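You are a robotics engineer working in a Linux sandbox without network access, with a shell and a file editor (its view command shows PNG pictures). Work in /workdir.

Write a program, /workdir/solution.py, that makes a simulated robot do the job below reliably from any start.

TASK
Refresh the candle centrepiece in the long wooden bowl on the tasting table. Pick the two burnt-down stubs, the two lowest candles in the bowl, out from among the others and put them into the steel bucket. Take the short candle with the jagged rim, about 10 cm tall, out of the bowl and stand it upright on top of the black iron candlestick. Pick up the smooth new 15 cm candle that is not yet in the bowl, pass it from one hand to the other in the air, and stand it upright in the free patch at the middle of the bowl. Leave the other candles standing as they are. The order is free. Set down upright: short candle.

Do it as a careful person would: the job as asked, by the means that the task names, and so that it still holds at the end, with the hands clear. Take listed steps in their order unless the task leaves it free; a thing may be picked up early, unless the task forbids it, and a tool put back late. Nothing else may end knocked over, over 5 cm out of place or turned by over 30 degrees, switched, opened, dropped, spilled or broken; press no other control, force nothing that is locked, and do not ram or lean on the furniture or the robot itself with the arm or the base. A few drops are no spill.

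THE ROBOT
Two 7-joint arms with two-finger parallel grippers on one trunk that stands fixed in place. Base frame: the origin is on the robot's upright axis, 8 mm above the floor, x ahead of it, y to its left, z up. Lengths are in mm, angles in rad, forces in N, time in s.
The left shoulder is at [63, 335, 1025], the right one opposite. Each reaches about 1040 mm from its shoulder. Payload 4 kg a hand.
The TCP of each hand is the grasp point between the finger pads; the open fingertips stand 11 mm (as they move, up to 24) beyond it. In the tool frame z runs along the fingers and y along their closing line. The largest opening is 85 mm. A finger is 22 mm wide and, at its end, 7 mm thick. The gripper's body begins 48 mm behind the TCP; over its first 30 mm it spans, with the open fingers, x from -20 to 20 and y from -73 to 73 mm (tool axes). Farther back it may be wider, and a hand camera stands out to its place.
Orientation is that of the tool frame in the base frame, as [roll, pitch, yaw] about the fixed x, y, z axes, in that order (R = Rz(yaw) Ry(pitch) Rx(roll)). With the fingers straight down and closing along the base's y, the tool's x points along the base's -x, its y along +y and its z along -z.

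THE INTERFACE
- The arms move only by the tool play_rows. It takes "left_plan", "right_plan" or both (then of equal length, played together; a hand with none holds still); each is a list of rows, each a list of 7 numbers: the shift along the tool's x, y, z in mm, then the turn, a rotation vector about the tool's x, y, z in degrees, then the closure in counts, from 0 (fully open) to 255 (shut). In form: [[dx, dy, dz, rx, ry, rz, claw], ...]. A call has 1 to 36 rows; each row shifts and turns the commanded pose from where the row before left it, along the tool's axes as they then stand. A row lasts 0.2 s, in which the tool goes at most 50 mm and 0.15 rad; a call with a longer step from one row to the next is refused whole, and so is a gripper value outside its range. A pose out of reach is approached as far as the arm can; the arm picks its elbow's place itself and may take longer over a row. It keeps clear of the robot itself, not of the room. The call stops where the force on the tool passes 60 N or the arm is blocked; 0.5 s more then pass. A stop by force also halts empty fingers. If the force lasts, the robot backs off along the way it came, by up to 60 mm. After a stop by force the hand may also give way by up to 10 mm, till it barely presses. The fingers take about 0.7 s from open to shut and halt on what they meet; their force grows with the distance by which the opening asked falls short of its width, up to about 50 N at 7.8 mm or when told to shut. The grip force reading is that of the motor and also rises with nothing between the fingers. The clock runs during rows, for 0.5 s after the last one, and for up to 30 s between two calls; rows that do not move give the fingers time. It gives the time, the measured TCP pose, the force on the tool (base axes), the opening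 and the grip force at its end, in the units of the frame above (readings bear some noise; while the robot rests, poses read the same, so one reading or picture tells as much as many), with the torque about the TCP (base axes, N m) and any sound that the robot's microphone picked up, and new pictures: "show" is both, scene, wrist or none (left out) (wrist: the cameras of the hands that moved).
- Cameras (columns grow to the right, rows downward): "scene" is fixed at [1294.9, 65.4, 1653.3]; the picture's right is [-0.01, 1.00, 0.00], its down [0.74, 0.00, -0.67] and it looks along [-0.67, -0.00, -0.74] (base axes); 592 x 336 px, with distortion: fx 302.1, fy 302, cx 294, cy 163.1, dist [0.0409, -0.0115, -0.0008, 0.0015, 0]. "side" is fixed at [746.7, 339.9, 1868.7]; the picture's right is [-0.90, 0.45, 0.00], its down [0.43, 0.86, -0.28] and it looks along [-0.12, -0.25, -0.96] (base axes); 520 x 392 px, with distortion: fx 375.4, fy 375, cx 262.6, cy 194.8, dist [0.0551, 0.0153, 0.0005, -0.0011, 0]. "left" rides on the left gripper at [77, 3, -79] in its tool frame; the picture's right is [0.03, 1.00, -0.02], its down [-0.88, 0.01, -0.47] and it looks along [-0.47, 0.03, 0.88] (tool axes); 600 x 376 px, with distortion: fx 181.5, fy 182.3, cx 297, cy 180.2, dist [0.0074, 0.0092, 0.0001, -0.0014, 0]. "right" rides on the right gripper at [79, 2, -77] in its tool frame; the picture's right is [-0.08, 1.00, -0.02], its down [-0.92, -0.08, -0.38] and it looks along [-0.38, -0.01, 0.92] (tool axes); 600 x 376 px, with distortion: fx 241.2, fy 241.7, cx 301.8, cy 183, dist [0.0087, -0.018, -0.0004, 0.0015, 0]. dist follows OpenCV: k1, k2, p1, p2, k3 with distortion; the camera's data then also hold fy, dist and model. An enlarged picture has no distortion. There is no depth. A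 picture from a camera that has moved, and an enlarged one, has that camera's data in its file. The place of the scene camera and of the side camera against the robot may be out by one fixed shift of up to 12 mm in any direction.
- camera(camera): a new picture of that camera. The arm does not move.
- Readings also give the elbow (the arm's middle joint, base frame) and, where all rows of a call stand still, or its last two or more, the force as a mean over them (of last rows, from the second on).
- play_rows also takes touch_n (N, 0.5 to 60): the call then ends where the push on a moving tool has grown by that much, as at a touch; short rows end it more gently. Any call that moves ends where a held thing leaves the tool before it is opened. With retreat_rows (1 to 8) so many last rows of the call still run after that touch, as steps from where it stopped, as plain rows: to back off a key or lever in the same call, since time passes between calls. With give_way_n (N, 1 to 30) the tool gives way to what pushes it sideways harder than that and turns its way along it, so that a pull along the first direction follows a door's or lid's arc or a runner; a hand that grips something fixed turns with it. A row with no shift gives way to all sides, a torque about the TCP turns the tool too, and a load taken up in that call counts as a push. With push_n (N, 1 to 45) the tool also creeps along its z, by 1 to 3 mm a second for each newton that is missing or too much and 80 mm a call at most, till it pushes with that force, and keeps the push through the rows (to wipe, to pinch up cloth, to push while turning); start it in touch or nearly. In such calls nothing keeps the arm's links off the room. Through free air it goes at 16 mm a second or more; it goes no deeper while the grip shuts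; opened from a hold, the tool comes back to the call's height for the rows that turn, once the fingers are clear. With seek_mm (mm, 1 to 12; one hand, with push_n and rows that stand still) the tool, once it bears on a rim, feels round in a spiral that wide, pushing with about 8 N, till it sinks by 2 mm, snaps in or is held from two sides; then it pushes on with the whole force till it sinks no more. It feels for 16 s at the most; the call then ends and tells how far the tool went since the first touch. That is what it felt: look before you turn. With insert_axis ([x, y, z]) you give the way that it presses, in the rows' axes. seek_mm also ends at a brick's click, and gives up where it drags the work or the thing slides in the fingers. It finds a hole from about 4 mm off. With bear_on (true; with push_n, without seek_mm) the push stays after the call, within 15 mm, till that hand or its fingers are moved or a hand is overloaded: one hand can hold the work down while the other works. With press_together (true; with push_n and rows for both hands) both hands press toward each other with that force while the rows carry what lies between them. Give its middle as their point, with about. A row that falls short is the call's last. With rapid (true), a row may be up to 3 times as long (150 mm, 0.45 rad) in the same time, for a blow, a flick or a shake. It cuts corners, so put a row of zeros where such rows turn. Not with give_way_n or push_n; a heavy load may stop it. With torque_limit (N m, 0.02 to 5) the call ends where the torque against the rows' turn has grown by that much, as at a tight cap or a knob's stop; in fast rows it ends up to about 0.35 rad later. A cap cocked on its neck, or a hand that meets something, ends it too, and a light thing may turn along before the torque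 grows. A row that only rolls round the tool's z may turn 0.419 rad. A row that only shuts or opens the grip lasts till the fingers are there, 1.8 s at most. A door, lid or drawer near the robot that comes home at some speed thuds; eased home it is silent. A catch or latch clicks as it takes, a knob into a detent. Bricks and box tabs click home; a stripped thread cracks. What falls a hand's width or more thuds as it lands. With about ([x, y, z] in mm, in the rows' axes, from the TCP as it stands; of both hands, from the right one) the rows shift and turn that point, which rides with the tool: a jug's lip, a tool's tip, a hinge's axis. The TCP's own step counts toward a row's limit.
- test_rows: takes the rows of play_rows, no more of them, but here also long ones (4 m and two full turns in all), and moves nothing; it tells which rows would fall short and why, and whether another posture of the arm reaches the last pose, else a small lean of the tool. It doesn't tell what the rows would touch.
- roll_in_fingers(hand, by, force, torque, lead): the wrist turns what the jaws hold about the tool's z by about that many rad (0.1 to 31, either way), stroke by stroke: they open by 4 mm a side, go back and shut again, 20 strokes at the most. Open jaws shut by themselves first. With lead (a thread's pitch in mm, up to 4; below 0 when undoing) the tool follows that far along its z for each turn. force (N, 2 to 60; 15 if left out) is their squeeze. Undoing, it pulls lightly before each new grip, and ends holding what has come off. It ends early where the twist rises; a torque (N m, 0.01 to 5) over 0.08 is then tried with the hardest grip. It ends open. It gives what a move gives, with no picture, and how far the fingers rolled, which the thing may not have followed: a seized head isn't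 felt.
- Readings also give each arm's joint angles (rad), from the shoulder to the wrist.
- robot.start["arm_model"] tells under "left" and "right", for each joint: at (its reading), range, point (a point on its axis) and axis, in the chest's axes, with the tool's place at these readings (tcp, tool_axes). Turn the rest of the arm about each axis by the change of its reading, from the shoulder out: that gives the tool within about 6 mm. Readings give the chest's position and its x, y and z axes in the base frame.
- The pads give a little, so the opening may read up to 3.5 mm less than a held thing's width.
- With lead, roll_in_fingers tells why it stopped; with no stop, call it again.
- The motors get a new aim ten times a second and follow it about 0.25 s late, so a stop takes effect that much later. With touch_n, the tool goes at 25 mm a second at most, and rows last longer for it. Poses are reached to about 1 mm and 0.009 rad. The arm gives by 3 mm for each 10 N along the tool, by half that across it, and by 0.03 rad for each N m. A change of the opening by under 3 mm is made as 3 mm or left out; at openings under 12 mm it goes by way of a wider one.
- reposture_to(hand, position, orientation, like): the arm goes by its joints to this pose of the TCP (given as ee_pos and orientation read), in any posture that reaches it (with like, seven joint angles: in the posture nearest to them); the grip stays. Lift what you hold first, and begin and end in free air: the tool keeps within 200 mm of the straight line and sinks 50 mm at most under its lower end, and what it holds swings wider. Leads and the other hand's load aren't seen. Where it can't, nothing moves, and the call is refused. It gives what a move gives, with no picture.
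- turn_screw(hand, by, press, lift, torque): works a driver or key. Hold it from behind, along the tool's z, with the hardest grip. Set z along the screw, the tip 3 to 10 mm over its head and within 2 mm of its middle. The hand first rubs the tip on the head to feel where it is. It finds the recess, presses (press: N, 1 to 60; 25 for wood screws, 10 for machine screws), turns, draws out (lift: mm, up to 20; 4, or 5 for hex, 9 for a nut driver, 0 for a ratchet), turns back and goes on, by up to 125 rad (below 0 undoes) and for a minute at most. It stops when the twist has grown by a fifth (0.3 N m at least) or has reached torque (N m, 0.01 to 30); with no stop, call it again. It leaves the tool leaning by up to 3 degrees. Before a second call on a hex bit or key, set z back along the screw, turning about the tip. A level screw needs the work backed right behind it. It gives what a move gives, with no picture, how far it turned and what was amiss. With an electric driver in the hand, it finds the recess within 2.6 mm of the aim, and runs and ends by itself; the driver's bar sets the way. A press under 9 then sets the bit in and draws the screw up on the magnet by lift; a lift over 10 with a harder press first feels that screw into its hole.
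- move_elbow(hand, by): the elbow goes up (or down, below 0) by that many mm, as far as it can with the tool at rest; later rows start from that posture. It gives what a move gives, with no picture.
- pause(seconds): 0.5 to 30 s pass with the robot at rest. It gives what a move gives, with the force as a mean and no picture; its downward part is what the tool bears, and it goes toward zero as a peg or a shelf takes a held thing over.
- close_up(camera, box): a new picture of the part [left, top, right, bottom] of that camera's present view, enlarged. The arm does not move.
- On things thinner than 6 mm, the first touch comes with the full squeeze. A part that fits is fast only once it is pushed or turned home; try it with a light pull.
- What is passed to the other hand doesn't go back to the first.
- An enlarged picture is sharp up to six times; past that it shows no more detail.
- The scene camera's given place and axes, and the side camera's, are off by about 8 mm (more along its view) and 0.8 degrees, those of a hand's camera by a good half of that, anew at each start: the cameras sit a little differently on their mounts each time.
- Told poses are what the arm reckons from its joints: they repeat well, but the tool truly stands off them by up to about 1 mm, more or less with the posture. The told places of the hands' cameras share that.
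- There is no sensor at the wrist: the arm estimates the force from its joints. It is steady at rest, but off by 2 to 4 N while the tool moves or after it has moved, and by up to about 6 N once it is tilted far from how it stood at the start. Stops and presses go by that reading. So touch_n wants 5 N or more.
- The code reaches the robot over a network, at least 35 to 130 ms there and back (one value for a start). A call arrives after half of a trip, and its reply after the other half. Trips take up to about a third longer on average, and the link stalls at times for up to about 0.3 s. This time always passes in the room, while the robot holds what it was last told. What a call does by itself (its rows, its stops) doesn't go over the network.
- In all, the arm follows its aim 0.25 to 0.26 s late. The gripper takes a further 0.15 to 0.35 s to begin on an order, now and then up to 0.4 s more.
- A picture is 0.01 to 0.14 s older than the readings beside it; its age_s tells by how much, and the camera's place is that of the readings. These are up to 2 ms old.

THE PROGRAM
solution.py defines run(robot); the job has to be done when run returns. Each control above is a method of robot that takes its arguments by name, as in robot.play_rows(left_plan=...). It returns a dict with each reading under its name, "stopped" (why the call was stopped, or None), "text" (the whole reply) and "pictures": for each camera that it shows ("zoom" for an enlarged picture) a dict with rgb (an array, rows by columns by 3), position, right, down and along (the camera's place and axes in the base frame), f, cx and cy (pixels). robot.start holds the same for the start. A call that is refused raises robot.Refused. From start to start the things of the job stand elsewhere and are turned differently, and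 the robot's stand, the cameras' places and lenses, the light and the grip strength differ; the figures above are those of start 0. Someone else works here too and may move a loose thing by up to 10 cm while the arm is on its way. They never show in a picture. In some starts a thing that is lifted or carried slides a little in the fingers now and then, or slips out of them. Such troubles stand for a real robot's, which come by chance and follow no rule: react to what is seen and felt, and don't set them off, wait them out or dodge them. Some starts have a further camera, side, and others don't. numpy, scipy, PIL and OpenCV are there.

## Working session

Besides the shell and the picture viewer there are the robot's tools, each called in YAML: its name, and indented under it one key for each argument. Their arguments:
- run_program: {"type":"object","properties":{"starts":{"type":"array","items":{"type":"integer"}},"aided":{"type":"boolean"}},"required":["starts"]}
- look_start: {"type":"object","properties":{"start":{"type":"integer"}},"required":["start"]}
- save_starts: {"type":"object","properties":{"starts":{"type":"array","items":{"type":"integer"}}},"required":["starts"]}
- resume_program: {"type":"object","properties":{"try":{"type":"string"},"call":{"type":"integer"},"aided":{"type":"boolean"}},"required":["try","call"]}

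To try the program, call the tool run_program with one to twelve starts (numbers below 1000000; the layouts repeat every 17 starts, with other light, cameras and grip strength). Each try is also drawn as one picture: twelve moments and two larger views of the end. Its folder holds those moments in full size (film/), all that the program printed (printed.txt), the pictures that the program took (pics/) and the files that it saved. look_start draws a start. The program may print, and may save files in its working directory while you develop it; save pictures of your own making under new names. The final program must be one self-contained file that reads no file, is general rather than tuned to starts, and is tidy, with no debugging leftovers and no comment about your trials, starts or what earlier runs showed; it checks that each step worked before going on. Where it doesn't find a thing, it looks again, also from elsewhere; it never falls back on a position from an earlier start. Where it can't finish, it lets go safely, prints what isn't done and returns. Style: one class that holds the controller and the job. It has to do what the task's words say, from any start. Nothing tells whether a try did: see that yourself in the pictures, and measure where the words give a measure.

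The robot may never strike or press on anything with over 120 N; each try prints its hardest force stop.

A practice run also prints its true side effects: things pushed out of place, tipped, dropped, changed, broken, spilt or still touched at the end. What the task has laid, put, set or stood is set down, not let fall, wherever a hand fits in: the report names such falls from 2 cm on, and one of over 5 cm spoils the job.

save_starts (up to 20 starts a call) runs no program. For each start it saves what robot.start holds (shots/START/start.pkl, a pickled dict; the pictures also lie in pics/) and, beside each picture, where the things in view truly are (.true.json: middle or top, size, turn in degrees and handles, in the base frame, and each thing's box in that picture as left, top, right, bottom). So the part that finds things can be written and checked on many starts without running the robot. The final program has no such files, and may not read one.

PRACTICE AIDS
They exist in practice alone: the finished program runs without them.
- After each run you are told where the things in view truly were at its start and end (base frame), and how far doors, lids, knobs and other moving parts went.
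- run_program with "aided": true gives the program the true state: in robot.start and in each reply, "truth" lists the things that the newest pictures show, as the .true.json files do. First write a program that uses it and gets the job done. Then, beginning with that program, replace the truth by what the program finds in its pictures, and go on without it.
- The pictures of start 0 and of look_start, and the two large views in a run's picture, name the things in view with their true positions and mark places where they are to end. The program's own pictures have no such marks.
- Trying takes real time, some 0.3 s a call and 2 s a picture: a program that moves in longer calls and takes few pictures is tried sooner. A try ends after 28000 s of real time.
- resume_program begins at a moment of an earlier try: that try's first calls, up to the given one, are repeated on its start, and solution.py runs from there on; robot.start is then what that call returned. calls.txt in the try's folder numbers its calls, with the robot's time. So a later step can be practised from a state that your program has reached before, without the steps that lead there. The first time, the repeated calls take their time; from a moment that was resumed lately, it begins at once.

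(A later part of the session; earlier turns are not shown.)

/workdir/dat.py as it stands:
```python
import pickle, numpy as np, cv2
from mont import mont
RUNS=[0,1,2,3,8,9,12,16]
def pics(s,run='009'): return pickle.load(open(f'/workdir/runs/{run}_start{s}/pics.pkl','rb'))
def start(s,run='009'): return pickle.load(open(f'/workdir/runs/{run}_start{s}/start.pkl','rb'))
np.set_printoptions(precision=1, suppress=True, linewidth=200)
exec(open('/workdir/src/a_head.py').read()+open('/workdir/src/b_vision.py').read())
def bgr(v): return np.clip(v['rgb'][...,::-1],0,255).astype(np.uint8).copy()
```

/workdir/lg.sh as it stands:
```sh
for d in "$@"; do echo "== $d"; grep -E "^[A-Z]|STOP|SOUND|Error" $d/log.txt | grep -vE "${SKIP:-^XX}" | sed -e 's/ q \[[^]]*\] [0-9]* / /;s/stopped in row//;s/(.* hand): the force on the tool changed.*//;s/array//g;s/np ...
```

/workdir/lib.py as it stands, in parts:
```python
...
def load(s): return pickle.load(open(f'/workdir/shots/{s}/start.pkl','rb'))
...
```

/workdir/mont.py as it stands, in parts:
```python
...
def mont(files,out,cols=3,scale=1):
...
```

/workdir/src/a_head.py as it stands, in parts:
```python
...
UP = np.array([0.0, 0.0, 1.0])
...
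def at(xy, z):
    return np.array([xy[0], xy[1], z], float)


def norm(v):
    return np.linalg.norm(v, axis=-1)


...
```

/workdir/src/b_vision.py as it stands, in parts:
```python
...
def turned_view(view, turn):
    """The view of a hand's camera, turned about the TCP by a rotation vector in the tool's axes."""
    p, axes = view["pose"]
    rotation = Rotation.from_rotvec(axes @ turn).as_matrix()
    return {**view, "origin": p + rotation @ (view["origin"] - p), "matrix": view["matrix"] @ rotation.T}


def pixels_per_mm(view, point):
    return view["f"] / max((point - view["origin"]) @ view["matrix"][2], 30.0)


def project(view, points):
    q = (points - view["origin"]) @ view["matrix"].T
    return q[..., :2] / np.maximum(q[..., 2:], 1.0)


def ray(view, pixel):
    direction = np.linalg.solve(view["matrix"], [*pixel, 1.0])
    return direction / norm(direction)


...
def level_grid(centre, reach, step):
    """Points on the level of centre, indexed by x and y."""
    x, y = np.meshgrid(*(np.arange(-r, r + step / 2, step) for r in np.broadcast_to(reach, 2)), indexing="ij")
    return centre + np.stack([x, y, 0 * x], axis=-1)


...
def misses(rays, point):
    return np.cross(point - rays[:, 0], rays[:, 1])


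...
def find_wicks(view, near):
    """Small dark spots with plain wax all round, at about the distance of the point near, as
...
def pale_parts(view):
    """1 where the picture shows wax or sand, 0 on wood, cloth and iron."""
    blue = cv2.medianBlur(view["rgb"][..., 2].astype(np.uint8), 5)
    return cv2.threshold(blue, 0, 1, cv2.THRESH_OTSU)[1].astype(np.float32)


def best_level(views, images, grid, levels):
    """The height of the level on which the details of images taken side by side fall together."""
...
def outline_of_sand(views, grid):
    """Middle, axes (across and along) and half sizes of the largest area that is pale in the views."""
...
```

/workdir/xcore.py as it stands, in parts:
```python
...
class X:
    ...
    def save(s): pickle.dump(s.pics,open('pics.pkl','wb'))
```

```bash
cd /workdir && cat > u1.py <<'EOF'
from dat import *
import sys
s=int(sys.argv[1]); P=pics(s,'014'); S=start(s,'014')
stubs=[t for t in S['truth'] if t['name']=='candle stub']
t=min(stubs,key=lambda t:t['size'][2]); w=at(t['centre'],t['foot_top_z'][1]-17)
ims=[]
for i,v in enumerate(P[:26]):
    if v['reach']!=125: continue
    v=dict(v,rgb=v['rgb'].astype(np.float32))
    uv=project(v,w); H,W=v['rgb'].shape[:2]
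    if not (0<uv[0]<W and 0<uv[1]<H): continue
    im=bgr(v); ws=find_wicks(v,v['centre'])
    for _,p,c in ws: cv2.circle(im,tuple(int(x) for x in p),9,(0,255,0),1)
    cv2.circle(im,tuple(int(x) for x in uv),16,(255,0,0),1)
    print(i,v['hand'],v['origin'],uv,round(pixels_per_mm(v,v['centre']),2),round(pixels_per_mm(v,w),2),[(p.round(),round(c,2)) for _,p,c in ws if norm(p-uv)<25])
    ims.append(im)
mont(ims,'v/a.png',3,0.7)
EOF
python3 u1.py 104
```

```text
9 left [ 817.4  276.4 1302.5] [198.7 241.1] 1.38 1.14 []
10 left [ 817.4  276.5 1302.5] [275.6 233.1] 1.41 1.17 []
13 left [ 754.    97.8 1305.7] [327.8 240.5] 1.48 1.26 []
16 right [ 826.  -109.6 1303.5] [339.5 238.8] 1.46 1.23 []
19 right [ 792.1 -264.9 1307. ] [ 97.8 243. ] 1.47 1.29 [(array([ 96., 264.]), np.float64(1.32))]
```

View /workdir/v/a.png

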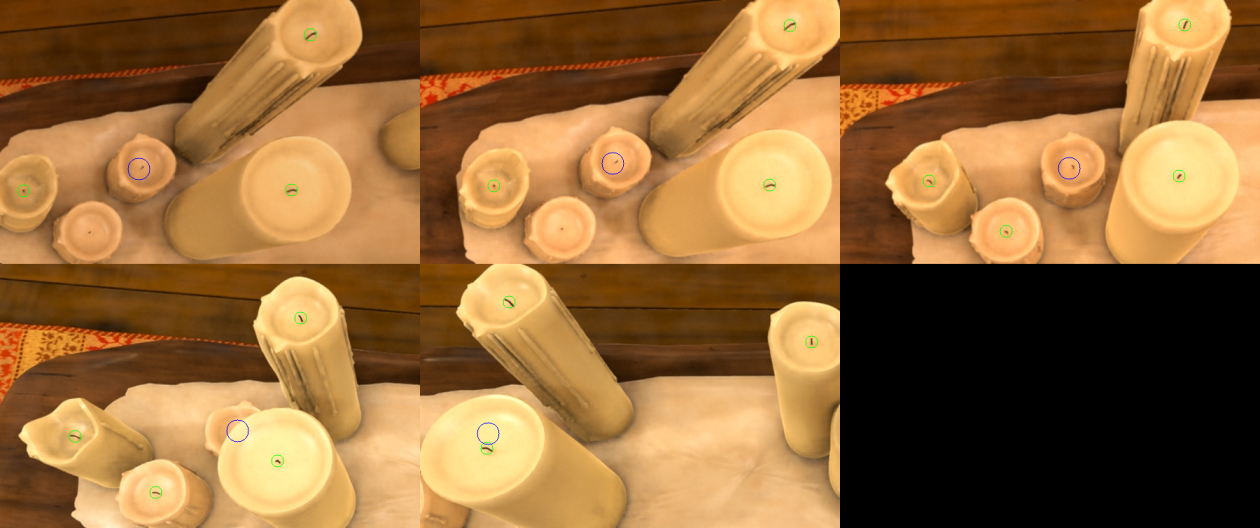

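```bash
cd /workdir && cat > u2.py <<'EOF'
from dat import *
import glob,re
def stats(view,near,uv):
    scale = pixels_per_mm(view, near)
    rgb = cv2.GaussianBlur(view["rgb"], (0, 0), max(0.5, 0.3 * scale)) + 1
    grey = rgb.mean(axis=2)
    size = 2 * int(4 * scale + 1.5) + 1
    dark = 1 - grey / cv2.morphologyEx(grey, cv2.MORPH_CLOSE, cv2.getStructuringElement(cv2.MORPH_ELLIPSE, (size, size)))
    x,y=uv.astype(int); r=int(9*scale)
    return dark[max(y-r,0):y+r,max(x-r,0):x+r].max()
for d in sorted(glob.glob('runs/01[34]_*')):
    run,s=re.findall(r'\d+',d); P=pics(s,run); S=start(s,run)
    stubs=sorted([t for t in S['truth'] if t['name']=='candle stub'],key=lambda t:t['size'][2])
    out=[]
    for t in stubs:
        w=at(t['centre'],t['foot_top_z'][1]-15); o=[]
        for i,v in enumerate(P[:26]):
            if v['reach']!=125: continue
            v=dict(v,rgb=v['rgb'].astype(np.float32))
            uv=project(v,w); H,W=v['rgb'].shape[:2]
            if not (15<uv[0]<W-15 and 15<uv[1]<H-15): continue
            ok=any(norm(p-uv)<14 for _,p,c in find_wicks(v,v['centre']))
            o.append(f"{v['hand'][0]}{int(100*stats(v,v['centre'],uv))}{'*' if ok else ''}")
        out.append(' '.join(o))
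    print(s,' | '.join(out))
EOF
python3 u2.py
```

```text
16 l51* l53* l56* r48* r2 | l55* l56* l59* r50*
21 l67* l62* l70* r48 r2 | l79* l79* l75* r49*
22 l82* l80* l77* r57* r3 | l86* l86* l84* r58*
23 l72* l75* l74* r71* r3 | l83* l83* l84* r69*
24 l84* l82* l82* r61* r5 | l87* l86* l87* r71*
27 l58* l59* l61* l57* r51* r2 | l63* l64* l65* r60* r55*
8 l70* l71* l73* l68* r5 | l74* l78* l77* l75*
9 l88* l87* l86* r57* r4 | l90* l90* l88* r66* r75*
100 l64* l63* l66* r81* r1 | l67* l67* l67* r80* r80*
101 l90* l87* l86* r73* r2 | l89* l89* l87* r74* r73
102 l88* l84* l86* r5 r77 | l91* l90* l89* r61* r67*
103 l53* l56* l60* r85* r1 | l60* l62* l64* r86*
104 l41 l39 l45 r4 r1 | l38 l37 l51* r56*
105 l83* l82* l80* r66* r3 | l84* l83* l84* r74*
106 l72* l72* l78* l77* r62* r2 | l80* l82* l82* r60* r68*
107 l68* l69* l69* r86* r4 | l73* l74* l75* r87*
108 l59* l58* l60* r43 r1 | l65* l70* l70* r43 r50*
109 l80* l79* l85* r67* r5 | l87* l87* l85* r70* r73*
110 l67* l69* l67* l67* r1 | l75* l74* l69* l73*
111 l65* l62* l68 l69* r72* r4 | l74* l72* l72* r81* r84
```

```bash
cd /workdir && cat > u3.py <<'EOF'
from dat import *
import glob,re
from multiprocessing import Pool
def cands(view, near):
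    scale = pixels_per_mm(view, near)
    rgb = cv2.GaussianBlur(view["rgb"], (0, 0), max(0.7, 0.3 * scale)) + 1
    grey = rgb.mean(axis=2)
    size = 2 * int(4 * scale + 1.5) + 1
    dark = 1 - grey / cv2.morphologyEx(grey, cv2.MORPH_CLOSE, cv2.getStructuringElement(cv2.MORPH_ELLIPSE, (size, size)))
    labels, _ = ndimage.label(dark > 0.16, np.ones((3, 3)))
    turn = np.linspace(0, 2 * np.pi, 32, endpoint=False)
    rings = scale * np.array([8, 11, 14])[:, None, None] * np.stack([np.cos(turn), np.sin(turn)], axis=-1)
    bright, found = np.percentile(grey, 99), []
    both=np.dstack([rgb,dark])
    for label, box in enumerate(ndimage.find_objects(labels), 1):
        spot = np.where(labels[box] == label, dark[box], 0)
        if spot.max()<0.19: continue
        spot[spot < 0.6 * spot.max()] = 0
        if np.ptp(np.argwhere(spot), axis=0).max() < 25 * scale:
            centre = np.add(ndimage.center_of_mass(spot), [box[0].start, box[1].start])[::-1]
            a = cv2.remap(both, (centre + rings).astype(np.float32), None, cv2.INTER_LINEAR).reshape(-1, 4); around=a[:,:3]+1
            low, high = np.percentile(around.mean(axis=1), [6, 94])
            red, _, blue = np.median(around, axis=0)
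            if low>0.3*bright:
                found.append([*centre,spot.max(),spot.sum()/scale**2,np.percentile(a[:,3],90),np.log(high/low),low/bright,blue/red,np.log(low / grey[box][spot > 0].min()),scale])
    return np.array(found).reshape(-1,10)
def one(d):
    run,s=re.findall(r'\d+',d); P=pics(s,run); S=start(s,run)
    W=[]
    for t in S['truth']:
        k={'candle stub':(15,1),'short ragged candle':(34,2),'new pillar candle':(5,3)}.get(t['name'])
        if k: W.append((at(t['centre'],t['foot_top_z'][1]-k[0]),k[1]))
    for l in open(d+'/log.txt'):
        if l.startswith('THING') and 'candle ' in l:
            p=np.array(re.search(r'\[([^]]*)\]',l).group(1).split(),float)
            if all(norm(p[:2]-w[:2])>30 for w,_ in W): W.append((p,4))
    out=[]
    for i,v in enumerate(P[:26]):
        if v['reach']!=125: continue
        v=dict(v,rgb=v['rgb'].astype(np.float32))
        for c in cands(v,v['centre']):
            m=norm(misses(np.array([[v['origin'],ray(v,c[:2])]]),np.array([w for w,_ in W])))
            out.append([int(run),int(s),i,W[m.argmin()][1] if m.min()<7 else 0,*c])
    return out
if __name__=='__main__':
    A=np.array(sum(Pool(4).map(one,sorted(glob.glob('runs/01[234]_*'))),[])); np.save('wk.npy',A)
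    import matplotlib
EOF
python3 u3.py 2>&1 | tail -1; python3 - <<'EOF'
import numpy as np
np.set_printoptions(precision=2,suppress=True,linewidth=200)
A=np.load('/workdir/wk.npy'); lab=A[:,3]; names='peak mass ringdark uneven low blue depth scale'.split()
for k in range(5):
    B=A[lab==k][:,6:]; print('class',k,len(B))
    for q in (0,2,10,50,90,98,100): print('  ',q,np.percentile(B,q,axis=0))
EOF
```

```text
ModuleNotFoundError: No module named 'matplotlib'
class 0 5335
   0 [ 0.19  0.08  0.02  0.07  0.3   0.11 -0.76  1.38]
   2 [ 0.19  0.23  0.04  0.17  0.3   0.18 -0.38  1.4 ]
   10 [ 0.2   0.51  0.06  0.26  0.33  0.25 -0.17  1.45]
   50 [0.25 2.37 0.11 0.49 0.48 0.43 0.09 1.49]
   90 [ 0.44 11.02  0.29  0.86  0.65  0.52  0.28  1.52]
   98 [ 0.58 22.34  0.36  1.08  0.78  0.57  0.47  1.54]
   100 [ 0.77 43.32  0.44  1.22  0.93  0.68  1.41  1.55]
class 1 197
   0 [0.32 0.72 0.01 0.04 0.71 0.41 0.27 1.38]
   2 [0.37 1.25 0.01 0.05 0.73 0.44 0.36 1.41]
   10 [0.49 1.68 0.01 0.06 0.75 0.47 0.56 1.45]
   50 [0.62 2.66 0.02 0.12 0.85 0.53 0.91 1.48]
   90 [0.77 4.33 0.06 0.21 0.92 0.61 1.4  1.52]
   98 [0.81 6.06 0.07 0.25 0.96 0.67 1.6  1.54]
   100 [0.83 7.34 0.08 0.26 0.97 0.71 1.72 1.55]
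class 2 94
   0 [0.42 1.36 0.02 0.1  0.67 0.4  0.46 1.38]
   2 [0.46 1.43 0.02 0.11 0.67 0.41 0.49 1.42]
   10 [0.54 1.75 0.03 0.13 0.68 0.45 0.66 1.45]
   50 [0.7  3.51 0.04 0.17 0.72 0.5  1.07 1.48]
   90 [0.79 5.9  0.06 0.24 0.76 0.56 1.42 1.52]
   98 [0.83 6.63 0.07 0.27 0.79 0.63 1.58 1.53]
   100 [0.84 6.82 0.08 0.28 0.8  0.63 1.69 1.54]
class 3 0Traceback (most recent call last):
  File "<stdin>", line 6, in <module>
    return _quantile_unchecked(
        a, q, axis, out, overwrite_input, method, keepdims, weights)
    return _ureduce(a,
                    func=_quantile_ureduce_func,
    ...<5 lines>...
                    overwrite_input=overwrite_input,
                    method=method)
    r = func(a, **kwargs)
    result = _quantile(arr,
                       quantiles=q,
    ...<2 lines>...
                       out=out,
                       weights=wgt)
    slices_having_nans = np.isnan(arr[-1, ...])
                                  ~~~^^^^^^^^^
IndexError: index -1 is out of bounds for axis 0 with size 0
```

```bash
cd /workdir && python3 - <<'EOF'
import numpy as np
np.set_printoptions(precision=2,suppress=True,linewidth=200)
A=np.load('/workdir/wk.npy'); lab=A[:,3]
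peak,mass,rd,un,low,blue,depth,scale=A[:,6:].T
B=A[lab==4][:,6:]
for q in (0,2,10,50,90,98,100): print('  ',q,np.percentile(B,q,axis=0))
base=(low>0.42)&(blue>0.28)&(blue<0.85)&(mass>0.5)
for name,c,ths in (('depth-un',depth-un,(0.1,0.15,0.2,0.3,0.4)),('depth/(un+.1)',depth/(un+0.1),(0.8,1,1.2,1.4)),('depth/(un+2rd+.05)',depth/(un+2*rd+0.05),(0.7,0.8,1,1.2))):
    for th in ths:
        ok=base&(c>th); print(name,th,[f"{(ok&(lab==k)).sum()}/{(lab==k).sum()}" for k in (0,1,2,4)])
c=depth/(un+2*rd+0.05)
print(np.c_[A,c][base&(c>0.8)&(lab==0)])
print(np.c_[A,c][(c<1.4)&((lab==1)|(lab==2))])
EOF
```

```text
   0 [ 0.21  0.46  0.    0.02  0.47  0.38 -0.06  1.38]
   2 [0.52 2.18 0.01 0.03 0.56 0.43 0.69 1.41]
   10 [0.6  3.15 0.01 0.04 0.64 0.46 0.84 1.46]
   50 [0.73 5.84 0.01 0.06 0.89 0.53 1.27 1.49]
   90 [0.85 9.78 0.06 0.32 0.96 0.61 1.86 1.53]
   98 [ 0.87 12.64  0.1   0.53  0.98  0.67  2.04  1.54]
   100 [ 0.89 15.14  0.16  0.67  0.99  0.74  2.21  1.55]
depth-un 0.1 ['44/5335', '196/197', '94/94', '705/708']
depth-un 0.15 ['26/5335', '195/197', '94/94', '704/708']
depth-un 0.2 ['17/5335', '193/197', '93/94', '703/708']
depth-un 0.3 ['13/5335', '189/197', '91/94', '694/708']
depth-un 0.4 ['6/5335', '182/197', '85/94', '686/708']
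depth/(un+.1) 0.8 ['98/5335', '196/197', '94/94', '705/708']
depth/(un+.1) 1 ['44/5335', '196/197', '94/94', '705/708']
depth/(un+.1) 1.2 ['23/5335', '194/197', '94/94', '703/708']
depth/(un+.1) 1.4 ['14/5335', '193/197', '93/94', '694/708']
depth/(un+2rd+.05) 0.7 ['67/5335', '196/197', '94/94', '705/708']
depth/(un+2rd+.05) 0.8 ['43/5335', '196/197', '94/94', '705/708']
depth/(un+2rd+.05) 1 ['22/5335', '195/197', '94/94', '703/708']
depth/(un+2rd+.05) 1.2 ['14/5335', '193/197', '93/94', '688/708']
[[ 12.     0.    16.     0.   382.84 181.73   0.48   5.72   0.06   0.23   0.77   0.49   0.63   1.51   1.6 ]
 [ 12.     0.    21.     0.   241.28 255.17   0.36   0.75   0.03   0.21   0.8    0.47   0.39   1.53   1.2 ]
 [ 12.     0.    24.     0.   302.19 210.3    0.31   0.89   0.04   0.13   0.87   0.5    0.32   1.52   1.29]
 [ 12.     0.    25.     0.   375.86 202.73   0.34   0.9    0.05   0.17   0.84   0.47   0.33   1.52   1.03]
 [ 12.     2.    13.     0.   188.97 275.59   0.44  10.07   0.1    0.35   0.61   0.51   0.51   1.46   0.86]
 [ 12.     9.    21.     0.   287.04 259.88   0.36   1.99   0.05   0.25   0.73   0.48   0.33   1.51   0.85]
 [ 13.    16.    13.     0.   183.88 258.73   0.36   5.5    0.04   0.22   0.74   0.53   0.29   1.52   0.81]
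 [ 13.    16.    13.     0.   201.18 293.55   0.44   3.25   0.06   0.24   0.6    0.44   0.4    1.52   0.98]
 [ 13.    16.    18.     0.   389.25 145.8    0.55   4.27   0.04   0.32   0.65   0.47   0.76   1.48   1.7 ]
 [ 13.    16.    21.     0.   353.64 128.94   0.5    3.05   0.08   0.45   0.58   0.47   0.58   1.48   0.88]
 [ 13.    16.    24.     0.   378.39 131.84   0.53   2.82   0.08   0.51   0.59   0.48   0.58   1.48   0.8 ]
 [ 13.    21.    18.     0.   389.27 148.71   0.5    3.76   0.04   0.3    0.67   0.57   0.62   1.45   1.44]
 [ 13.    21.    21.     0.   366.01 138.61   0.52   3.18   0.07   0.38   0.57   0.55   0.63   1.48   1.1 ]
 [ 13.    21.    24.     0.   375.41 134.7    0.52   2.93   0.09   0.44   0.58   0.58   0.55   1.47   0.83]
 [ 13.    21.    25.     0.   451.47 125.55   0.55   2.88   0.11   0.46   0.56   0.57   0.6    1.45   0.83]
 [ 13.    22.     9.     0.   465.15 208.     0.24   0.62   0.02   0.18   0.83   0.51   0.25   1.48   0.9 ]
 [ 13.    22.    10.     0.   437.5  126.53   0.22   0.51   0.04   0.12   0.66   0.5    0.23   1.49   0.95]
 [ 13.    23.     9.     0.   421.07 197.     0.27   1.22   0.03   0.14   0.86   0.54   0.26   1.49   1.06]
 [ 13.    23.    21.     0.   240.81 254.13   0.31   0.9    0.03   0.22   0.79   0.48   0.29   1.5    0.85]
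 [ 13.    24.     9.     0.   429.52 197.2    0.27   3.43   0.04   0.07   0.88   0.52   0.24   1.46   1.19]
 [ 13.    24.    10.     0.   515.01 197.     0.38   1.06   0.03   0.08   0.89   0.54   0.41   1.48   2.18]
 [ 13.    24.    16.     0.   317.34 200.35   0.53   3.29   0.03   0.18   0.76   0.57   0.67   1.55   2.26]
 [ 13.    24.    16.     0.    94.89 256.48   0.65   5.9    0.04   0.22   0.68   0.56   0.94   1.55   2.69]
 [ 14.   100.    24.     0.   303.11 221.35   0.34   1.33   0.07   0.19   0.81   0.52   0.3    1.52   0.81]
 [ 14.   101.    16.     0.   216.66 336.69   0.33   3.18   0.06   0.15   0.79   0.53   0.28   1.47   0.89]
 [ 14.   102.     9.     0.   413.57 189.     0.4    1.63   0.03   0.09   0.89   0.5    0.44   1.45   2.13]
 [ 14.   102.    10.     0.   485.06 188.     0.21   1.02   0.03   0.1    0.89   0.51   0.18   1.46   0.86]
 [ 14.   102.    16.     0.   384.96 193.49   0.55   3.73   0.09   0.24   0.74   0.51   0.75   1.53   1.62]
 [ 14.   103.    15.     0.   484.38 261.41   0.62   8.41   0.17   0.3    0.45   0.35   0.67   1.51   0.97]
 [ 14.   103.    21.     0.   108.25 217.32   0.35   2.92   0.04   0.18   0.87   0.47   0.36   1.52   1.13]
 [ 14.   103.    21.     0.   235.81 265.4    0.35   1.7    0.03   0.23   0.79   0.45   0.28   1.52   0.82]
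 [ 14.   103.    22.     0.   573.26 220.53   0.43   0.91   0.04   0.24   0.72   0.43   0.42   1.5    1.12]
 [ 14.   103.    24.     0.   288.91 216.71   0.32   0.9    0.05   0.16   0.83   0.44   0.29   1.5    0.93]
 [ 14.   105.    18.     0.   377.36 288.52   0.25   1.26   0.06   0.15   0.86   0.43   0.26   1.53   0.84]
 [ 14.   107.    19.     0.   147.09 192.     0.59   4.65   0.06   0.6    0.57   0.47   0.61   1.52   0.81]
 [ 14.   107.    21.     0.   232.46 263.57   0.29   1.05   0.03   0.22   0.8    0.47   0.3    1.52   0.93]
 [ 14.   107.    22.     0.   572.67 271.42   0.36   1.     0.03   0.25   0.75   0.45   0.36   1.52   1.01]
 [ 14.   108.    16.     0.   150.91 221.01   0.42   3.89   0.04   0.12   0.78   0.48   0.45   1.39   1.85]
 [ 14.   108.    18.     0.   393.03 167.25   0.51   3.64   0.05   0.29   0.67   0.44   0.66   1.44   1.5 ]
 [ 14.   108.    19.     0.    21.45 280.4    0.45   5.75   0.02   0.11   0.84   0.5    0.57   1.4    2.97]
 [ 14.   108.    21.     0.   380.73 151.21   0.5    3.25   0.07   0.34   0.6    0.43   0.61   1.46   1.15]
 [ 14.   108.    25.     0.   474.91 137.51   0.49   3.25   0.08   0.44   0.6    0.44   0.53   1.39   0.81]
 [ 14.   111.    19.     0.    29.63 349.45   0.76  10.36   0.02   0.08   0.93   0.55   1.41   1.51   8.72]]
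[[ 12.     2.    16.     2.   131.81 276.74   0.54   4.66   0.08   0.27   0.71   0.53   0.66   1.47   1.39]
 [ 13.    16.    16.     2.   126.33 239.17   0.42   4.86   0.06   0.27   0.72   0.49   0.46   1.48   1.03]
 [ 13.    21.    16.     1.   365.43 216.86   0.42   1.12   0.03   0.25   0.77   0.58   0.41   1.43   1.12]
 [ 13.    21.    16.     2.   158.1  255.86   0.46   4.78   0.05   0.26   0.75   0.6    0.57   1.43   1.37]
 [ 13.    22.    16.     2.   134.14 225.82   0.54   5.32   0.07   0.27   0.69   0.54   0.61   1.48   1.3 ]
 [ 13.    27.    10.     2.   120.5  259.59   0.5    1.61   0.05   0.22   0.67   0.63   0.5    1.46   1.32]
 [ 14.   104.     9.     1.   203.29 238.68   0.35   1.37   0.05   0.24   0.73   0.41   0.27   1.38   0.68]
 [ 14.   104.    10.     1.   280.27 230.71   0.34   1.26   0.05   0.19   0.77   0.42   0.3    1.41   0.88]
 [ 14.   104.    13.     1.   332.66 237.86   0.41   2.05   0.05   0.16   0.74   0.41   0.39   1.48   1.21]
 [ 14.   108.    16.     1.   359.97 209.72   0.37   1.72   0.05   0.17   0.75   0.48   0.35   1.39   1.12]]
```

```bash
cd /workdir && cat > u4.py <<'EOF'
from dat import *
P=pics(107,'014'); V=[dict(v,rgb=v['rgb'].astype(np.float32)) for v in P[:26] if v['centre'] is None]
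ims=[]
for i in (2,5,7,9):
    v=V[i]; ims+=[bgr(v),cv2.cvtColor((pale_parts(v)*255).astype(np.uint8),cv2.COLOR_GRAY2BGR)]
mont(ims,'v/a.png',4,0.55)
EOF
python3 u4.py
```

```text
(no output)
```

View /workdir/v/a.png

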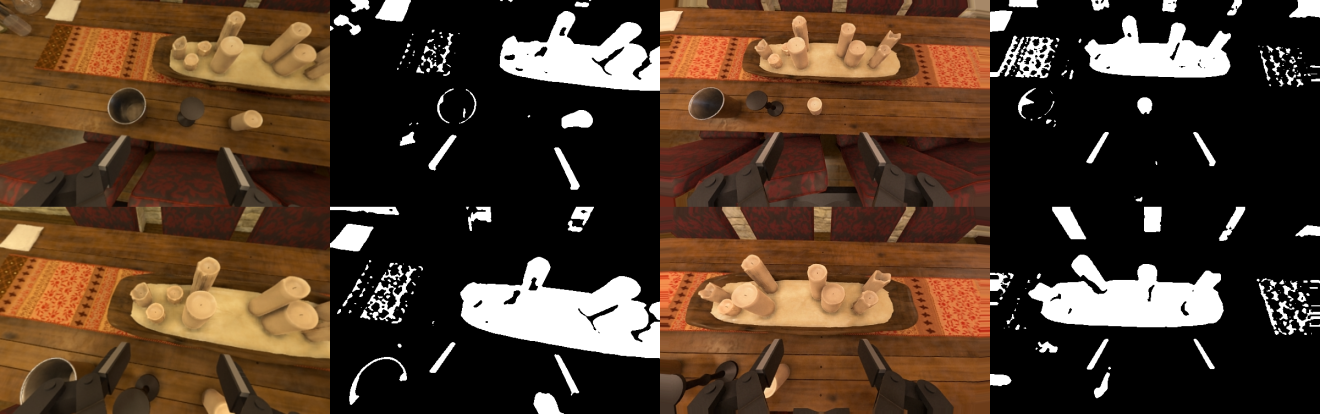

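```bash
cd /workdir && cat > u5.py <<'EOF'
from dat import *
import glob,re
from multiprocessing import Pool
def one(d):
    run,s=re.findall(r'\d+',d); P=pics(s,run); S=start(s,run)
    V=[dict(v,rgb=v['rgb'].astype(np.float32)) for v in P[:26] if v['centre'] is None]
    l=[l for l in open(d+'/log.txt') if l.startswith('SURVEY table')][0]
    arr=[np.array(a.split(','),float) for a in re.findall(r'array\(\[([^]]*)\]',l)]
    turns={'left':arr[3]/1000,'right':arr[5]/1000}; table=float(l.split()[2])
    t=[t for t in S['truth'] if 'middle' in t['name']][0]
    bowl=outline_of_sand(V[:6],level_grid(np.array([900.0, 0, table+50]), (400, 1300), 5))
    V=[turned_view(v,turns[v['hand']]) for v in V]
    grid = level_grid(at(bowl["xy"], 0), np.abs(bowl['axes'])@bowl['half']+30, 4)
    sand = best_level(V, [0.1 * pale_parts(view) for view in V], grid, table + np.arange(20, 71, 2))
    b=outline_of_sand(V,grid+sand*UP)
    return f"{s} table {table+45-t['top'][2]} sand {sand-t['top'][2]} {bowl['half']} {b['half']} {b['xy']-t['top'][:2]}"
for r in Pool(4).map(one,sorted(glob.glob('runs/01[34]_*'))): print(r)
EOF
python3 u5.py
```

```text
16 table 6.0 sand 5.0 [126.5 464.8] [126.5 465.2] [  0.1 -40.7]
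21 table 0.0 sand 1.0 [125.2 463.4] [125.8 466.1] [  0.1 -40.9]
22 table 4.0 sand 5.0 [124.6 460. ] [124.5 464. ] [ -0.2 -41.8]
23 table 5.0 sand 2.0 [124.  457.9] [125.3 465.2] [ -1.9 -39.9]
24 table 1.0 sand 0.0 [124.3 460.3] [124.1 464.2] [ -0.6 -41.8]
27 table 4.0 sand 3.0 [125.5 460.5] [125.2 465.5] [ -4.1 -41.5]
8 table 2.0 sand 3.0 [126.5 462.4] [123.7 463.4] [  1.  -40.9]
9 table 1.0 sand 0.0 [127.7 461.2] [124.2 465.3] [ -4.5 -40.5]
100 table 4.0 sand 3.0 [123.1 462.3] [124.4 463.9] [ -3.2 -40. ]
101 table 4.0 sand 1.0 [124.7 458.2] [125.3 465.6] [ -1.1 -41.1]
102 table 4.0 sand 3.0 [124.4 459.1] [124.4 464.1] [ -1.1 -40.6]
103 table 2.0 sand 1.0 [124.2 460.9] [124.7 466. ] [ -0.6 -39.5]
104 table 2.0 sand 1.0 [123.2 461.2] [125.2 465.4] [  4.8 -41.5]
105 table 6.0 sand 7.0 [125.3 460.8] [124.6 461.5] [  3.2 -39.1]
106 table 2.0 sand 3.0 [123.6 460.4] [123.9 462.9] [ -4.4 -40.4]
107 table 2.0 sand 3.0 [123.9 459. ] [125.5 464.8] [  1.7 -41.1]
108 table 3.0 sand 2.0 [127.  462.4] [126.  466.1] [ -0.8 -39.9]
109 table 5.0 sand 4.0 [122.6 460. ] [124. 464.] [ -1.3 -38.8]
110 table 4.0 sand 3.0 [125. 456.] [124.3 465.3] [  3.2 -39.7]
111 table 3.0 sand 2.0 [126.6 458.2] [125.5 465.1] [ -2.5 -39.1]
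```

```bash
cd /workdir && SKIP="^(THING|SURVEY)" W=150 sh lg.sh runs/014_start105 | sed -n 1,62p; grep ^THING runs/014_start105/log.txt | head -9
```

```text
== runs/014_start105
SEEK 26 2 bucket [601.6 249.5 907.7] err [ 1.6 -0.5 0.7] tilt 0
SEEK 28 2 candlestick [612. -2.4 959.6] err [ 1. -0.4 2.6] tilt 0
SEEK 30 2 new candle [ 645.9 -263. 899.3] err [ 0.9 -0. 0.3] tilt 0
PLAN stub score -70.6 room -41.1 hand right yaw 3.7 pitch 26 lead 7
PLAN stub score 17.3 room 21.8 hand left yaw 7.1 pitch 42 lead 7
SEEK 32 2 stub [919.4 1.7 846.6] err [ 1.4 -1.3 2.6] tilt 0
PLAN stub score 17.4 room 22.1 hand left yaw 7.1 pitch 42 lead 7
SIGHT 34 stub 110 [919.3 2. 846.6] err [ 1.3 -1. 2.6] tilt 0
SIGHT 35 stub 25 [919. 1.8 846.6] err [ 1. -1.2 2.6] tilt 0
SIGHT 36 stub 25 [917.9 0.7 846.6] err [-0.1 -2.3 2.6] tilt 0
SIGHT 37 bucket 25 [603.5 250. 907.7] err [3.5 0. 0.7] tilt 0
SEEK 39 2 bucket [598.5 249.9 906.2] err [ 2.5 -1.1 -0.8] tilt 0
PRINT Done: put the first stub into the bucket.
SEEK 41 2 stub [1014.6 -60.9 836.8] err [ 1.6 -1.9 -0.2] tilt 0
PLAN stub score -64.6 room -36.1 hand right yaw -0.3 pitch 26 lead 7
HOOK left [-100.9 28.9] [-22.3 21. ] [-14.7 22.4 19.8]
SIGHT 43 stub 110 NOT SEEN
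SIGHT 44 stub 25 [1014. -60. 836.8] err [ 1. -1. -0.2] tilt 0
play l 194.1 [1000.3,-38,863.3] o 0 F [-0.1,-0.3,3] T STOP 14 
SEEK 45 2 stub [990. -43.7 835.9] err [ 2. -0.7 -0.1] tilt 0
PLAN stub score -1.1 room 2.2 hand left yaw -21.9 pitch 26 lead 7
HOOK right [-72.1 20.7] [ 2.1 36. ] [-16.9 14.5 23.8]
SIGHT 47 stub 110 [990.7 -43.8 835.9] err [ 2.7 -0.8 -0.1] tilt 0
SIGHT 48 stub 25 [990. -43.9 835.9] err [ 2. -0.9 -0.1] tilt 0
SEEK 49 6 stub [921.7 -11.6 841.4] err [-11.3 3.4 -30.6] tilt 90
PLAN stub score 19.4 room 21.7 hand left yaw -13.6 pitch 46 lead 7
SIGHT 55 stub 110 NOT SEEN
SIGHT 56 stub 25 [919.7 -11.9 841.4] err [-13.3 3.1 -30.6] tilt 90
SIGHT 57 stub 25 NOT SEEN
SEEK 58 6 stub [921.8 -11.2 841.5] err [-11.2 3.8 -30.5] tilt 90
PLAN stub score 19.3 room 21.4 hand left yaw -13.6 pitch 46 lead 7
SIGHT 64 stub 110 NOT SEEN
SIGHT 65 stub 25 [919.7 -11.9 841.5] err [-13.3 3.1 -30.5] tilt 90
SIGHT 66 stub 25 NOT SEEN
SEEK 67 6 stub [922.5 -11.6 839.8] err [-10.5 3.4 -32.2] tilt 90
PLAN stub score 19.3 room 21.4 hand left yaw -13.6 pitch 46 lead 7
SIGHT 73 stub 110 NOT SEEN
SIGHT 74 stub 25 [919.9 -12.1 839.8] err [-13.1 2.9 -32.2] tilt 90
SIGHT 75 stub 25 NOT SEEN
SEEK 76 6 stub [922.1 -11.4 840.5] err [-10.9 3.6 -31.5] tilt 90
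PLAN stub score 19.3 room 21.3 hand left yaw -13.6 pitch 46 lead 7
SIGHT 82 stub 110 NOT SEEN
SIGHT 83 stub 25 [919.7 -12.2 840.5] err [-13.3 2.8 -31.5] tilt 90
SIGHT 84 stub 25 NOT SEEN
PRINT Trouble while trying to put the second stub into the bucket: the stub could not be taken.
SEEK 85 6 stub [922.3 -11.5 840.1] err [-10.7 3.5 -31.9] tilt 90
PLAN stub score 19.3 room 21.4 hand left yaw -13.6 pitch 46 lead 7
SIGHT 91 stub 110 NOT SEEN
SIGHT 92 stub 25 [919.4 -11.9 840.1] err [-13.6 3.1 -31.9] tilt 90
SIGHT 93 stub 25 NOT SEEN
SEEK 94 6 stub [922.3 -11.6 839.9] err [-10.7 3.4 -32.1] tilt 90
PLAN stub score 19.3 room 21.4 hand left yaw -13.6 pitch 46 lead 7
SIGHT 100 stub 110 NOT SEEN
SIGHT 101 stub 25 [920.1 -12.3 839.9] err [-12.9 2.7 -32.1] tilt 90
SIGHT 102 stub 25 NOT SEEN
SEEK 103 6 stub [921.8 -11.3 841.5] err [-11.2 3.7 -30.5] tilt 90
PLAN stub score 19.3 room 21.4 hand left yaw -13.6 pitch 46 lead 7
SIGHT 109 stub 110 NOT SEEN
SIGHT 110 stub 25 [919.8 -12. 841.5] err [-13.2 3. -30.5] tilt 90
SIGHT 111 stub 25 NOT SEEN
SEEK 112 6 stub [922.6 -11.7 839.5] err [-10.4 3.3 -32.5] tilt 90
THING stub 44 [1015.5  -61.1  835.3] err [ 2.5 -2.1 -0.7] tilt 0
THING stub 57 [919.3   2.3 848.1] err [ 1.3 -0.7  4.1] tilt 0
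THING jagged candle 98 [969.6  88.1 870.4] err [ 1.6 -1.9  0.4] tilt 0
THING tall candle 116 [1057.7 -689.1  911.7]
THING tall candle 120 [ 971.5 -483.   916. ]
THING tall candle 135 [ 954.3 -628.2  930.7]
THING tall candle 157 [ 928.1 -148.9  952.6]
THING tall candle 178 [1056.3 -154.   974. ]
THING tall candle 181 [1025.7 -414.2  976.8]
```

```bash
cd /workdir && cat > u6.py <<'EOF'
from dat import *
import re
ims=[]
for s in (100,102,106,108,110,111):
    P=pics(s,'014'); L=open(f'runs/014_start{s}/log.txt').read().splitlines()
    idx=[int(l.split()[1]) for l in L if l.startswith('SIGHT') and 'stub 25' in l]
    ims+=[bgr(P[idx[2]]),bgr(P[idx[-1]])]
mont(ims,'v/a.png',4,0.5)
EOF
python3 u6.py; for s in 101 109; do SKIP="^(THING|SURVEY|SIGHT.*stub)" W=150 sh lg.sh runs/014_start$s | sed -n '/first stub/,/second stub/p'; done
```

```text
PRINT Done: put the first stub into the bucket.
SEEK 41 2 stub [1005.9 -227.2 844.5] err [1.9 1.8 0.5] tilt 0
PLAN stub score -20 room -4.8 hand right yaw -21.8 pitch 30 lead 7
HOOK right [-92.7 49.3] [-2.8 42. ] [-13. 15.8 25. ]
SEEK 45 2 stub [ 980.4 -214. 843.8] err [ 2.4 2. -0.2] tilt 0
PLAN stub score -11.7 room 1.9 hand right yaw -20.8 pitch 30 lead 7
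HOOK right [-57.5 48.2] [ 7.2 48. ] [-12.9 13.6 25.9]
SEEK 49 2 stub [ 967.6 -209. 843.8] err [ 1.6 2. -0.2] tilt 0
PLAN stub score -6.8 room 5.4 hand right yaw -20.4 pitch 34 lead 7
HOOK right [-57.5 48.2] [ 7.6 51. ] [-13.3 17.5 25.3]
SEEK 53 2 stub [ 964. -210.9 844.3] err [2. 1.1 0.3] tilt 0
PLAN stub score -6.6 room 5.5 hand right yaw -20.5 pitch 34 lead 7
HOOK right [-57.5 48.2] [ 7.5 51. ] [-13.3 17.5 25.3]
SEEK 57 2 stub [ 927. -176.1 843.3] err [ 3. 0.9 -0.7] tilt 0
PLAN stub score 11.9 room 19.9 hand right yaw 2.1 pitch 58 lead 7
SIGHT 62 bucket 25 [657.9 113.2 913.7] err [-0.1 0.2 -0.3] tilt 0
SEEK 64 2 bucket [657.9 113.8 913.6] err [-0.1 1.8 -0.4] tilt 0
PRINT Done: put the second stub into the bucket.
PRINT Done: put the first stub into the bucket.
SEEK 41 2 stub [989.8 16.4 850.6] err [-0.2 -0.6 -1.4] tilt 0
PLAN stub score -7.6 room -3.5 hand left yaw -14.6 pitch 34 lead 7
HOOK left [-100.9 28.9] [-12.6 36. ] [-12.6 22.4 22.7]
play l 175.7 [977.4,37.5,881.8] o 0 F [-1.2,-1.6,3.1] T STOP 14 
SEEK 45 2 stub [978.9 34.7 850.3] err [ 0.9 -0.3 -1.7] tilt 0
PLAN stub score -10.8 room -5.3 hand left yaw -1.8 pitch 34 lead 7
HOOK left [-104. -14.6] [-5.8 42. ] [-12.8 20.5 23.9]
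play l 213.8 [966.7,52.1,880] o 0 F [-0.8,-1.2,1.5] T STOP 14 
SEEK 49 2 stub [969.7 53.2 848.9] err [ 2.7 -0.8 -3.1] tilt 0
PLAN stub score -17.3 room -9.4 hand left yaw 11.1 pitch 30 lead 7
HOOK right [-74.3 -10.4] [22.9 36. ] [-20.9 7.6 23.8]
play r 261.2 [950.8,58.6,874.6] o 0 F [-0.8,-0.5,-0.4] T STOP 14 
SEEK 53 2 stub [945. 53.2 849.8] err [ 2. -0.8 -2.2] tilt 0
PLAN stub score -4.7 room -0 hand left yaw 10.6 pitch 38 lead 7
HOOK left [-42.3 -15.4] [-26.4 48. ] [-16.7 -8.6 25.9]
SEEK 57 2 stub [903.7 35. 850.6] err [ 1.7 -1. -1.4] tilt 0
PLAN stub score 16.6 room 15.7 hand left yaw -11.3 pitch 38 lead 7
SIGHT 62 bucket 25 [600.6 317. 919.4] err [-0.4 -0. -2.6] tilt 0
play l 378.2 [449.4,446.9,1104.8] o 85.3 F [-0.2,-1.5,0.4] [(SOUND,thud,thud)]
SEEK 64 2 bucket [584.9 375.1 919.4] err [ 0.9 1.1 -2.6] tilt 0
PRINT Done: put the second stub into the bucket.
```

View /workdir/v/a.png

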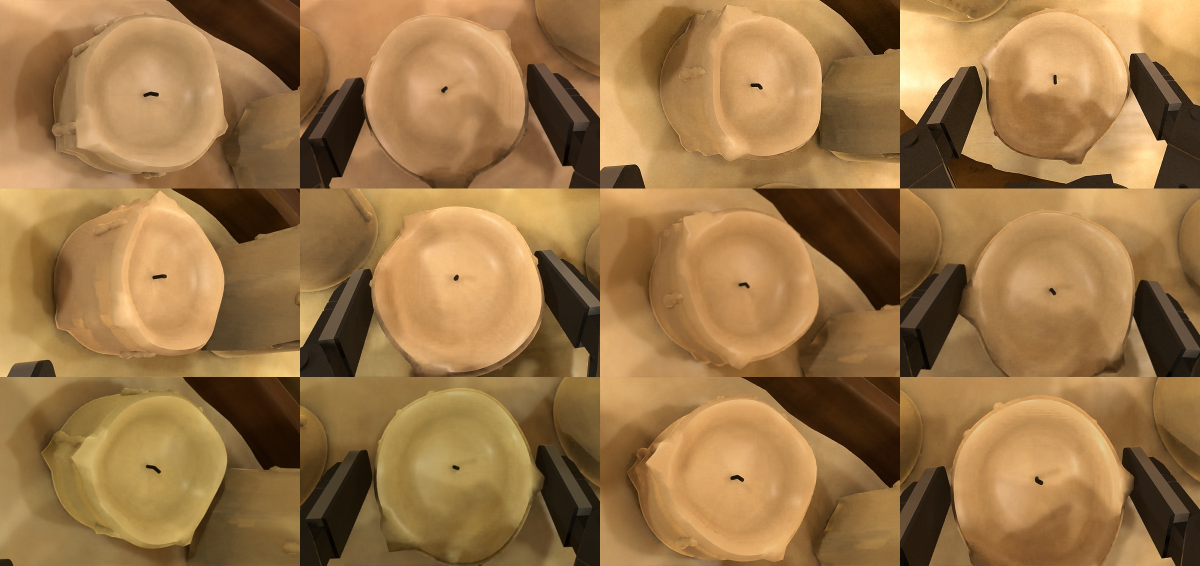

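```bash
cd /workdir && cat > u7.py <<'EOF'
from dat import *
import glob,re,sys
for d in sorted(glob.glob(sys.argv[1])):
    run,s=re.findall(r'\d+',d); S=start(s,run); L=open(d+'/log.txt').read().splitlines()
    t=min([t for t in S['truth'] if t['name']=='candle stub'],key=lambda t:t['size'][2]); top=t['foot_top_z'][1]
    vec=lambda l:[np.array(a.replace(',',' ').split(),float) for a in re.findall(r'\[([-\d\., ]*)\]',l)]
    for i,l in enumerate(L):
        if l.startswith('HOOK'):
            way,ang,off=vec(l); a=[vec(m) for m in L[:i] if m.startswith('SEEK')][-1]; a=a[0]-a[1]
            j=next(k for k in range(i,len(L)) if L[k].startswith('SEEK')); b=vec(L[j]); b=b[0]-b[1]
            pl=[m for m in L[i:j] if m.startswith('play') and float(m.split(' o ')[1].split()[0])<5]
            if len(pl)<4: continue
            print(s,int(s)%17,l.split()[1][0],ang,'yaw',t['yaw'],'way',way.round(),'got',(b-a)[:2].round(),'tipz',np.array([vec(m)[0][2]-off[2]-top for m in pl[1:4]]),'Fz',[float(vec(m)[1][2]) for m in pl[1:4]],'F',vec(pl[3])[1][:2],'STOP' if 'STOP' in pl[2] else '')
EOF
python3 u7.py 'runs/01[234]_*'; grep -m1 "T STOP" runs/014_start109/log.txt; grep -n -m2 -A0 "force on the tool changed" runs/014_start109/calls.txt | cut -c1-400
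```

```text
16 16 r [-2.8 42. ] yaw -111.0 way [-93.  49.] got [-82.  53.] tipz [ 13.1 -19.  -18.2] Fz [-0.2, -0.6, -0.2] F [ 2.6 -2.3] 
21 4 l [-22.9  33. ] yaw 133.0 way [-93.  49.] got [-70.  46.] tipz [12.2 -7.3 -5.8] Fz [-2.2, -0.7, -1.4] F [-1.5 -1.9] STOP
22 5 l [-16.3  36. ] yaw 175.0 way [-101.   29.] got [-9. 22.] tipz [  9.9 -12.6 -11.8] Fz [0.8, 2.9, -0.1] F [-0.2  1.7] STOP
22 5 l [-15.1  39. ] yaw 175.0 way [-75.   5.] got [-67.   9.] tipz [ 12.2 -17.2 -17. ] Fz [-0.8, 3.1, 2.3] F [0.9 2.6] 
23 6 r [-6. 42.] yaw -169.0 way [-93.  49.] got [-91.  54.] tipz [ 11.1 -18.1 -19.5] Fz [1.5, 1.4, 1.0] F [ 0.4 -0.3] 
24 7 l [-12.8  36. ] yaw 132.0 way [-101.   29.] got [-88.  31.] tipz [10.9 -7.9 -7.4] Fz [2.1, 3.2, 3.5] F [-1.8  1.3] STOP
27 10 r [-11.9  42. ] yaw 69.0 way [-93.  49.] got [-82.  52.] tipz [ 12.1 -10.7  -9.9] Fz [1.7, 2.6, 3.6] F [1.5 1.2] STOP
8 8 l [-5.9 45. ] yaw -124.0 way [-101.   29.] got [-88.  36.] tipz [ 10.8 -21.2 -20.8] Fz [0.4, 0.8, -0.1] F [1.2 0. ] 
9 9 r [-4.3 45. ] yaw -140.0 way [-101.   29.] got [-88.  35.] tipz [ 10.4 -22.1 -21.2] Fz [0.5, 1.1, 0.2] F [1.5 1. ] 
100 15 r [-5.2 42. ] yaw -100.0 way [-101.   29.] got [-93.  34.] tipz [ 10.6 -21.2 -20.6] Fz [0.2, 1.3, -0.2] F [-0.9 -1.4] 
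101 16 r [-2.8 42. ] yaw -111.0 way [-93.  49.] got [-26.  13.] tipz [ 13.2 -18.9 -18.4] Fz [-1.2, -0.6, -3.5] F [-1.6  3.4] 
101 16 r [ 7.2 48. ] yaw -111.0 way [-58.  48.] got [-12.   5.] tipz [ 11.3 -18.8 -17.9] Fz [-0.7, -1.3, -0.6] F [-0.8  0.6] 
101 16 r [ 7.6 51. ] yaw -111.0 way [-58.  48.] got [-4. -1.] tipz [ 11.3 -16.  -19.4] Fz [0.8, 1.6, 0.2] F [-0.4  1.5] 
101 16 r [ 7.5 51. ] yaw -111.0 way [-58.  48.] got [-38.  35.] tipz [ 11.8 -16.5 -16.8] Fz [-0.5, 4.0, 1.2] F [-0.3  3.1] 
102 0 l [-17.7  42. ] yaw 167.0 way [-80.  68.] got [-74.  74.] tipz [ 14.6 -12.6 -14.9] Fz [0.6, 4.8, 1.0] F [ 0.5 -0.2] 
103 1 r [ 3.7 33. ] yaw -141.0 way [-72.  21.] got [-65.  22.] tipz [  9.8 -16.9 -16.4] Fz [-1.0, 3.1, 2.0] F [1.8 0.9] 
103 1 r [18.2 48. ] yaw -141.0 way [-34.  29.] got [-23.  25.] tipz [  9.7 -17.9 -17. ] Fz [-0.2, 4.0, 2.7] F [1.2 0.4] 
105 3 l [-22.3  21. ] yaw 165.0 way [-101.   29.] got [-25.  16.] tipz [12.3 -7.5 -6.9] Fz [1.8, 3.0, 1.3] F [0.3 0.4] STOP
105 3 r [ 2.1 36. ] yaw 165.0 way [-72.  21.] got [-55.  28.] tipz [ 10.4 -14.1 -19.8] Fz [-0.9, 5.0, 1.0] F [-0.3 -2.5] 
106 4 l [-22.9  33. ] yaw 133.0 way [-93.  49.] got [-81.  59.] tipz [  9.6 -10.   -8.8] Fz [0.8, 0.5, 0.6] F [ 2.5 -2.9] STOP
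108 6 r [-6. 42.] yaw -169.0 way [-93.  49.] got [-91.  53.] tipz [ 12.8 -18.9 -19.6] Fz [-0.1, 2.3, 0.4] F [0.5 0. ] 
109 7 l [-12.6  36. ] yaw 132.0 way [-101.   29.] got [-12.  18.] tipz [11.6 -7.9 -7.6] Fz [0.6, 3.1, 1.7] F [-1.4 -0.9] STOP
109 7 l [-5.8 42. ] yaw 132.0 way [-104.  -15.] got [-11.  19.] tipz [ 10.1 -10.9 -10.4] Fz [0.9, 1.5, 0.3] F [-1.1 -1.5] STOP
109 7 r [22.9 36. ] yaw 132.0 way [-74. -10.] got [-24.   0.] tipz [  8.6 -16.2 -15.1] Fz [-2.2, -0.4, -3.2] F [-0.1  1.1] STOP
109 7 l [-26.4  48. ] yaw 132.0 way [-42. -15.] got [-41. -18.] tipz [  9.5 -20.6 -20.3] Fz [-0.1, 1.6, 4.2] F [ 0.4 -1.8] 
110 8 l [-8.9 45. ] yaw -124.0 way [-101.   29.] got [-93.  31.] tipz [ 12.  -15.3 -15.9] Fz [1.1, 5.7, 3.7] F [-1.6 -0.7] 
111 9 r [-4.2 45. ] yaw -140.0 way [-101.   29.] got [-89.  36.] tipz [  9.9 -20.9 -20.9] Fz [0.1, 3.8, -0.6] F [1.3 1.6] 
play l 175.7 [977.4, 37.5, 881.8] o 0.0 F [-1.2, -1.6, 3.1] q [-2.7, -1.4, -2.2, 0.5, -1.2, 0.6, -0.9] 1095 T STOP stopped in row 14 (left hand): the force on the tool changed by as much as was asked; the commanded pose now lies on the row's line, as far along as t 
```

```bash
cd /workdir && cat > u8.py <<'EOF'
from dat import *
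ims=[]
for s,idx in ((105,(44,56,57)),(109,(44,48,52)),(101,(44,48,52))):
    P=pics(s,'014')
    for i in idx:
        v=P[i]; im=bgr(v); t=min([t for t in v['truth'] if t['name']=='candle stub' and t['centre'][0]>750],key=lambda t:t['size'][2])
        g=im.astype(np.float32); lo,hi=np.percentile(g[60:-60,200:-200],(3,99.5),axis=(0,1)); im=np.clip((g-lo)/(hi-lo)*255,0,255).astype(np.uint8)
        if t['tilt']==0:
            a=np.radians(np.arange(0,360,15))
            for r,dz,c in ((35,-8,(255,0,0)),(18,-20,(0,160,0))):
                for p in project(v,at(t['centre'],t['foot_top_z'][1]+dz)+r*np.c_[np.cos(a),np.sin(a),0*a]): cv2.circle(im,tuple(int(x) for x in p),2,c,-1)
        ims.append(im[:,90:510])
mont(ims,'v/a.png',3,0.85)
EOF
python3 u8.py
```

```text
(no output)
```

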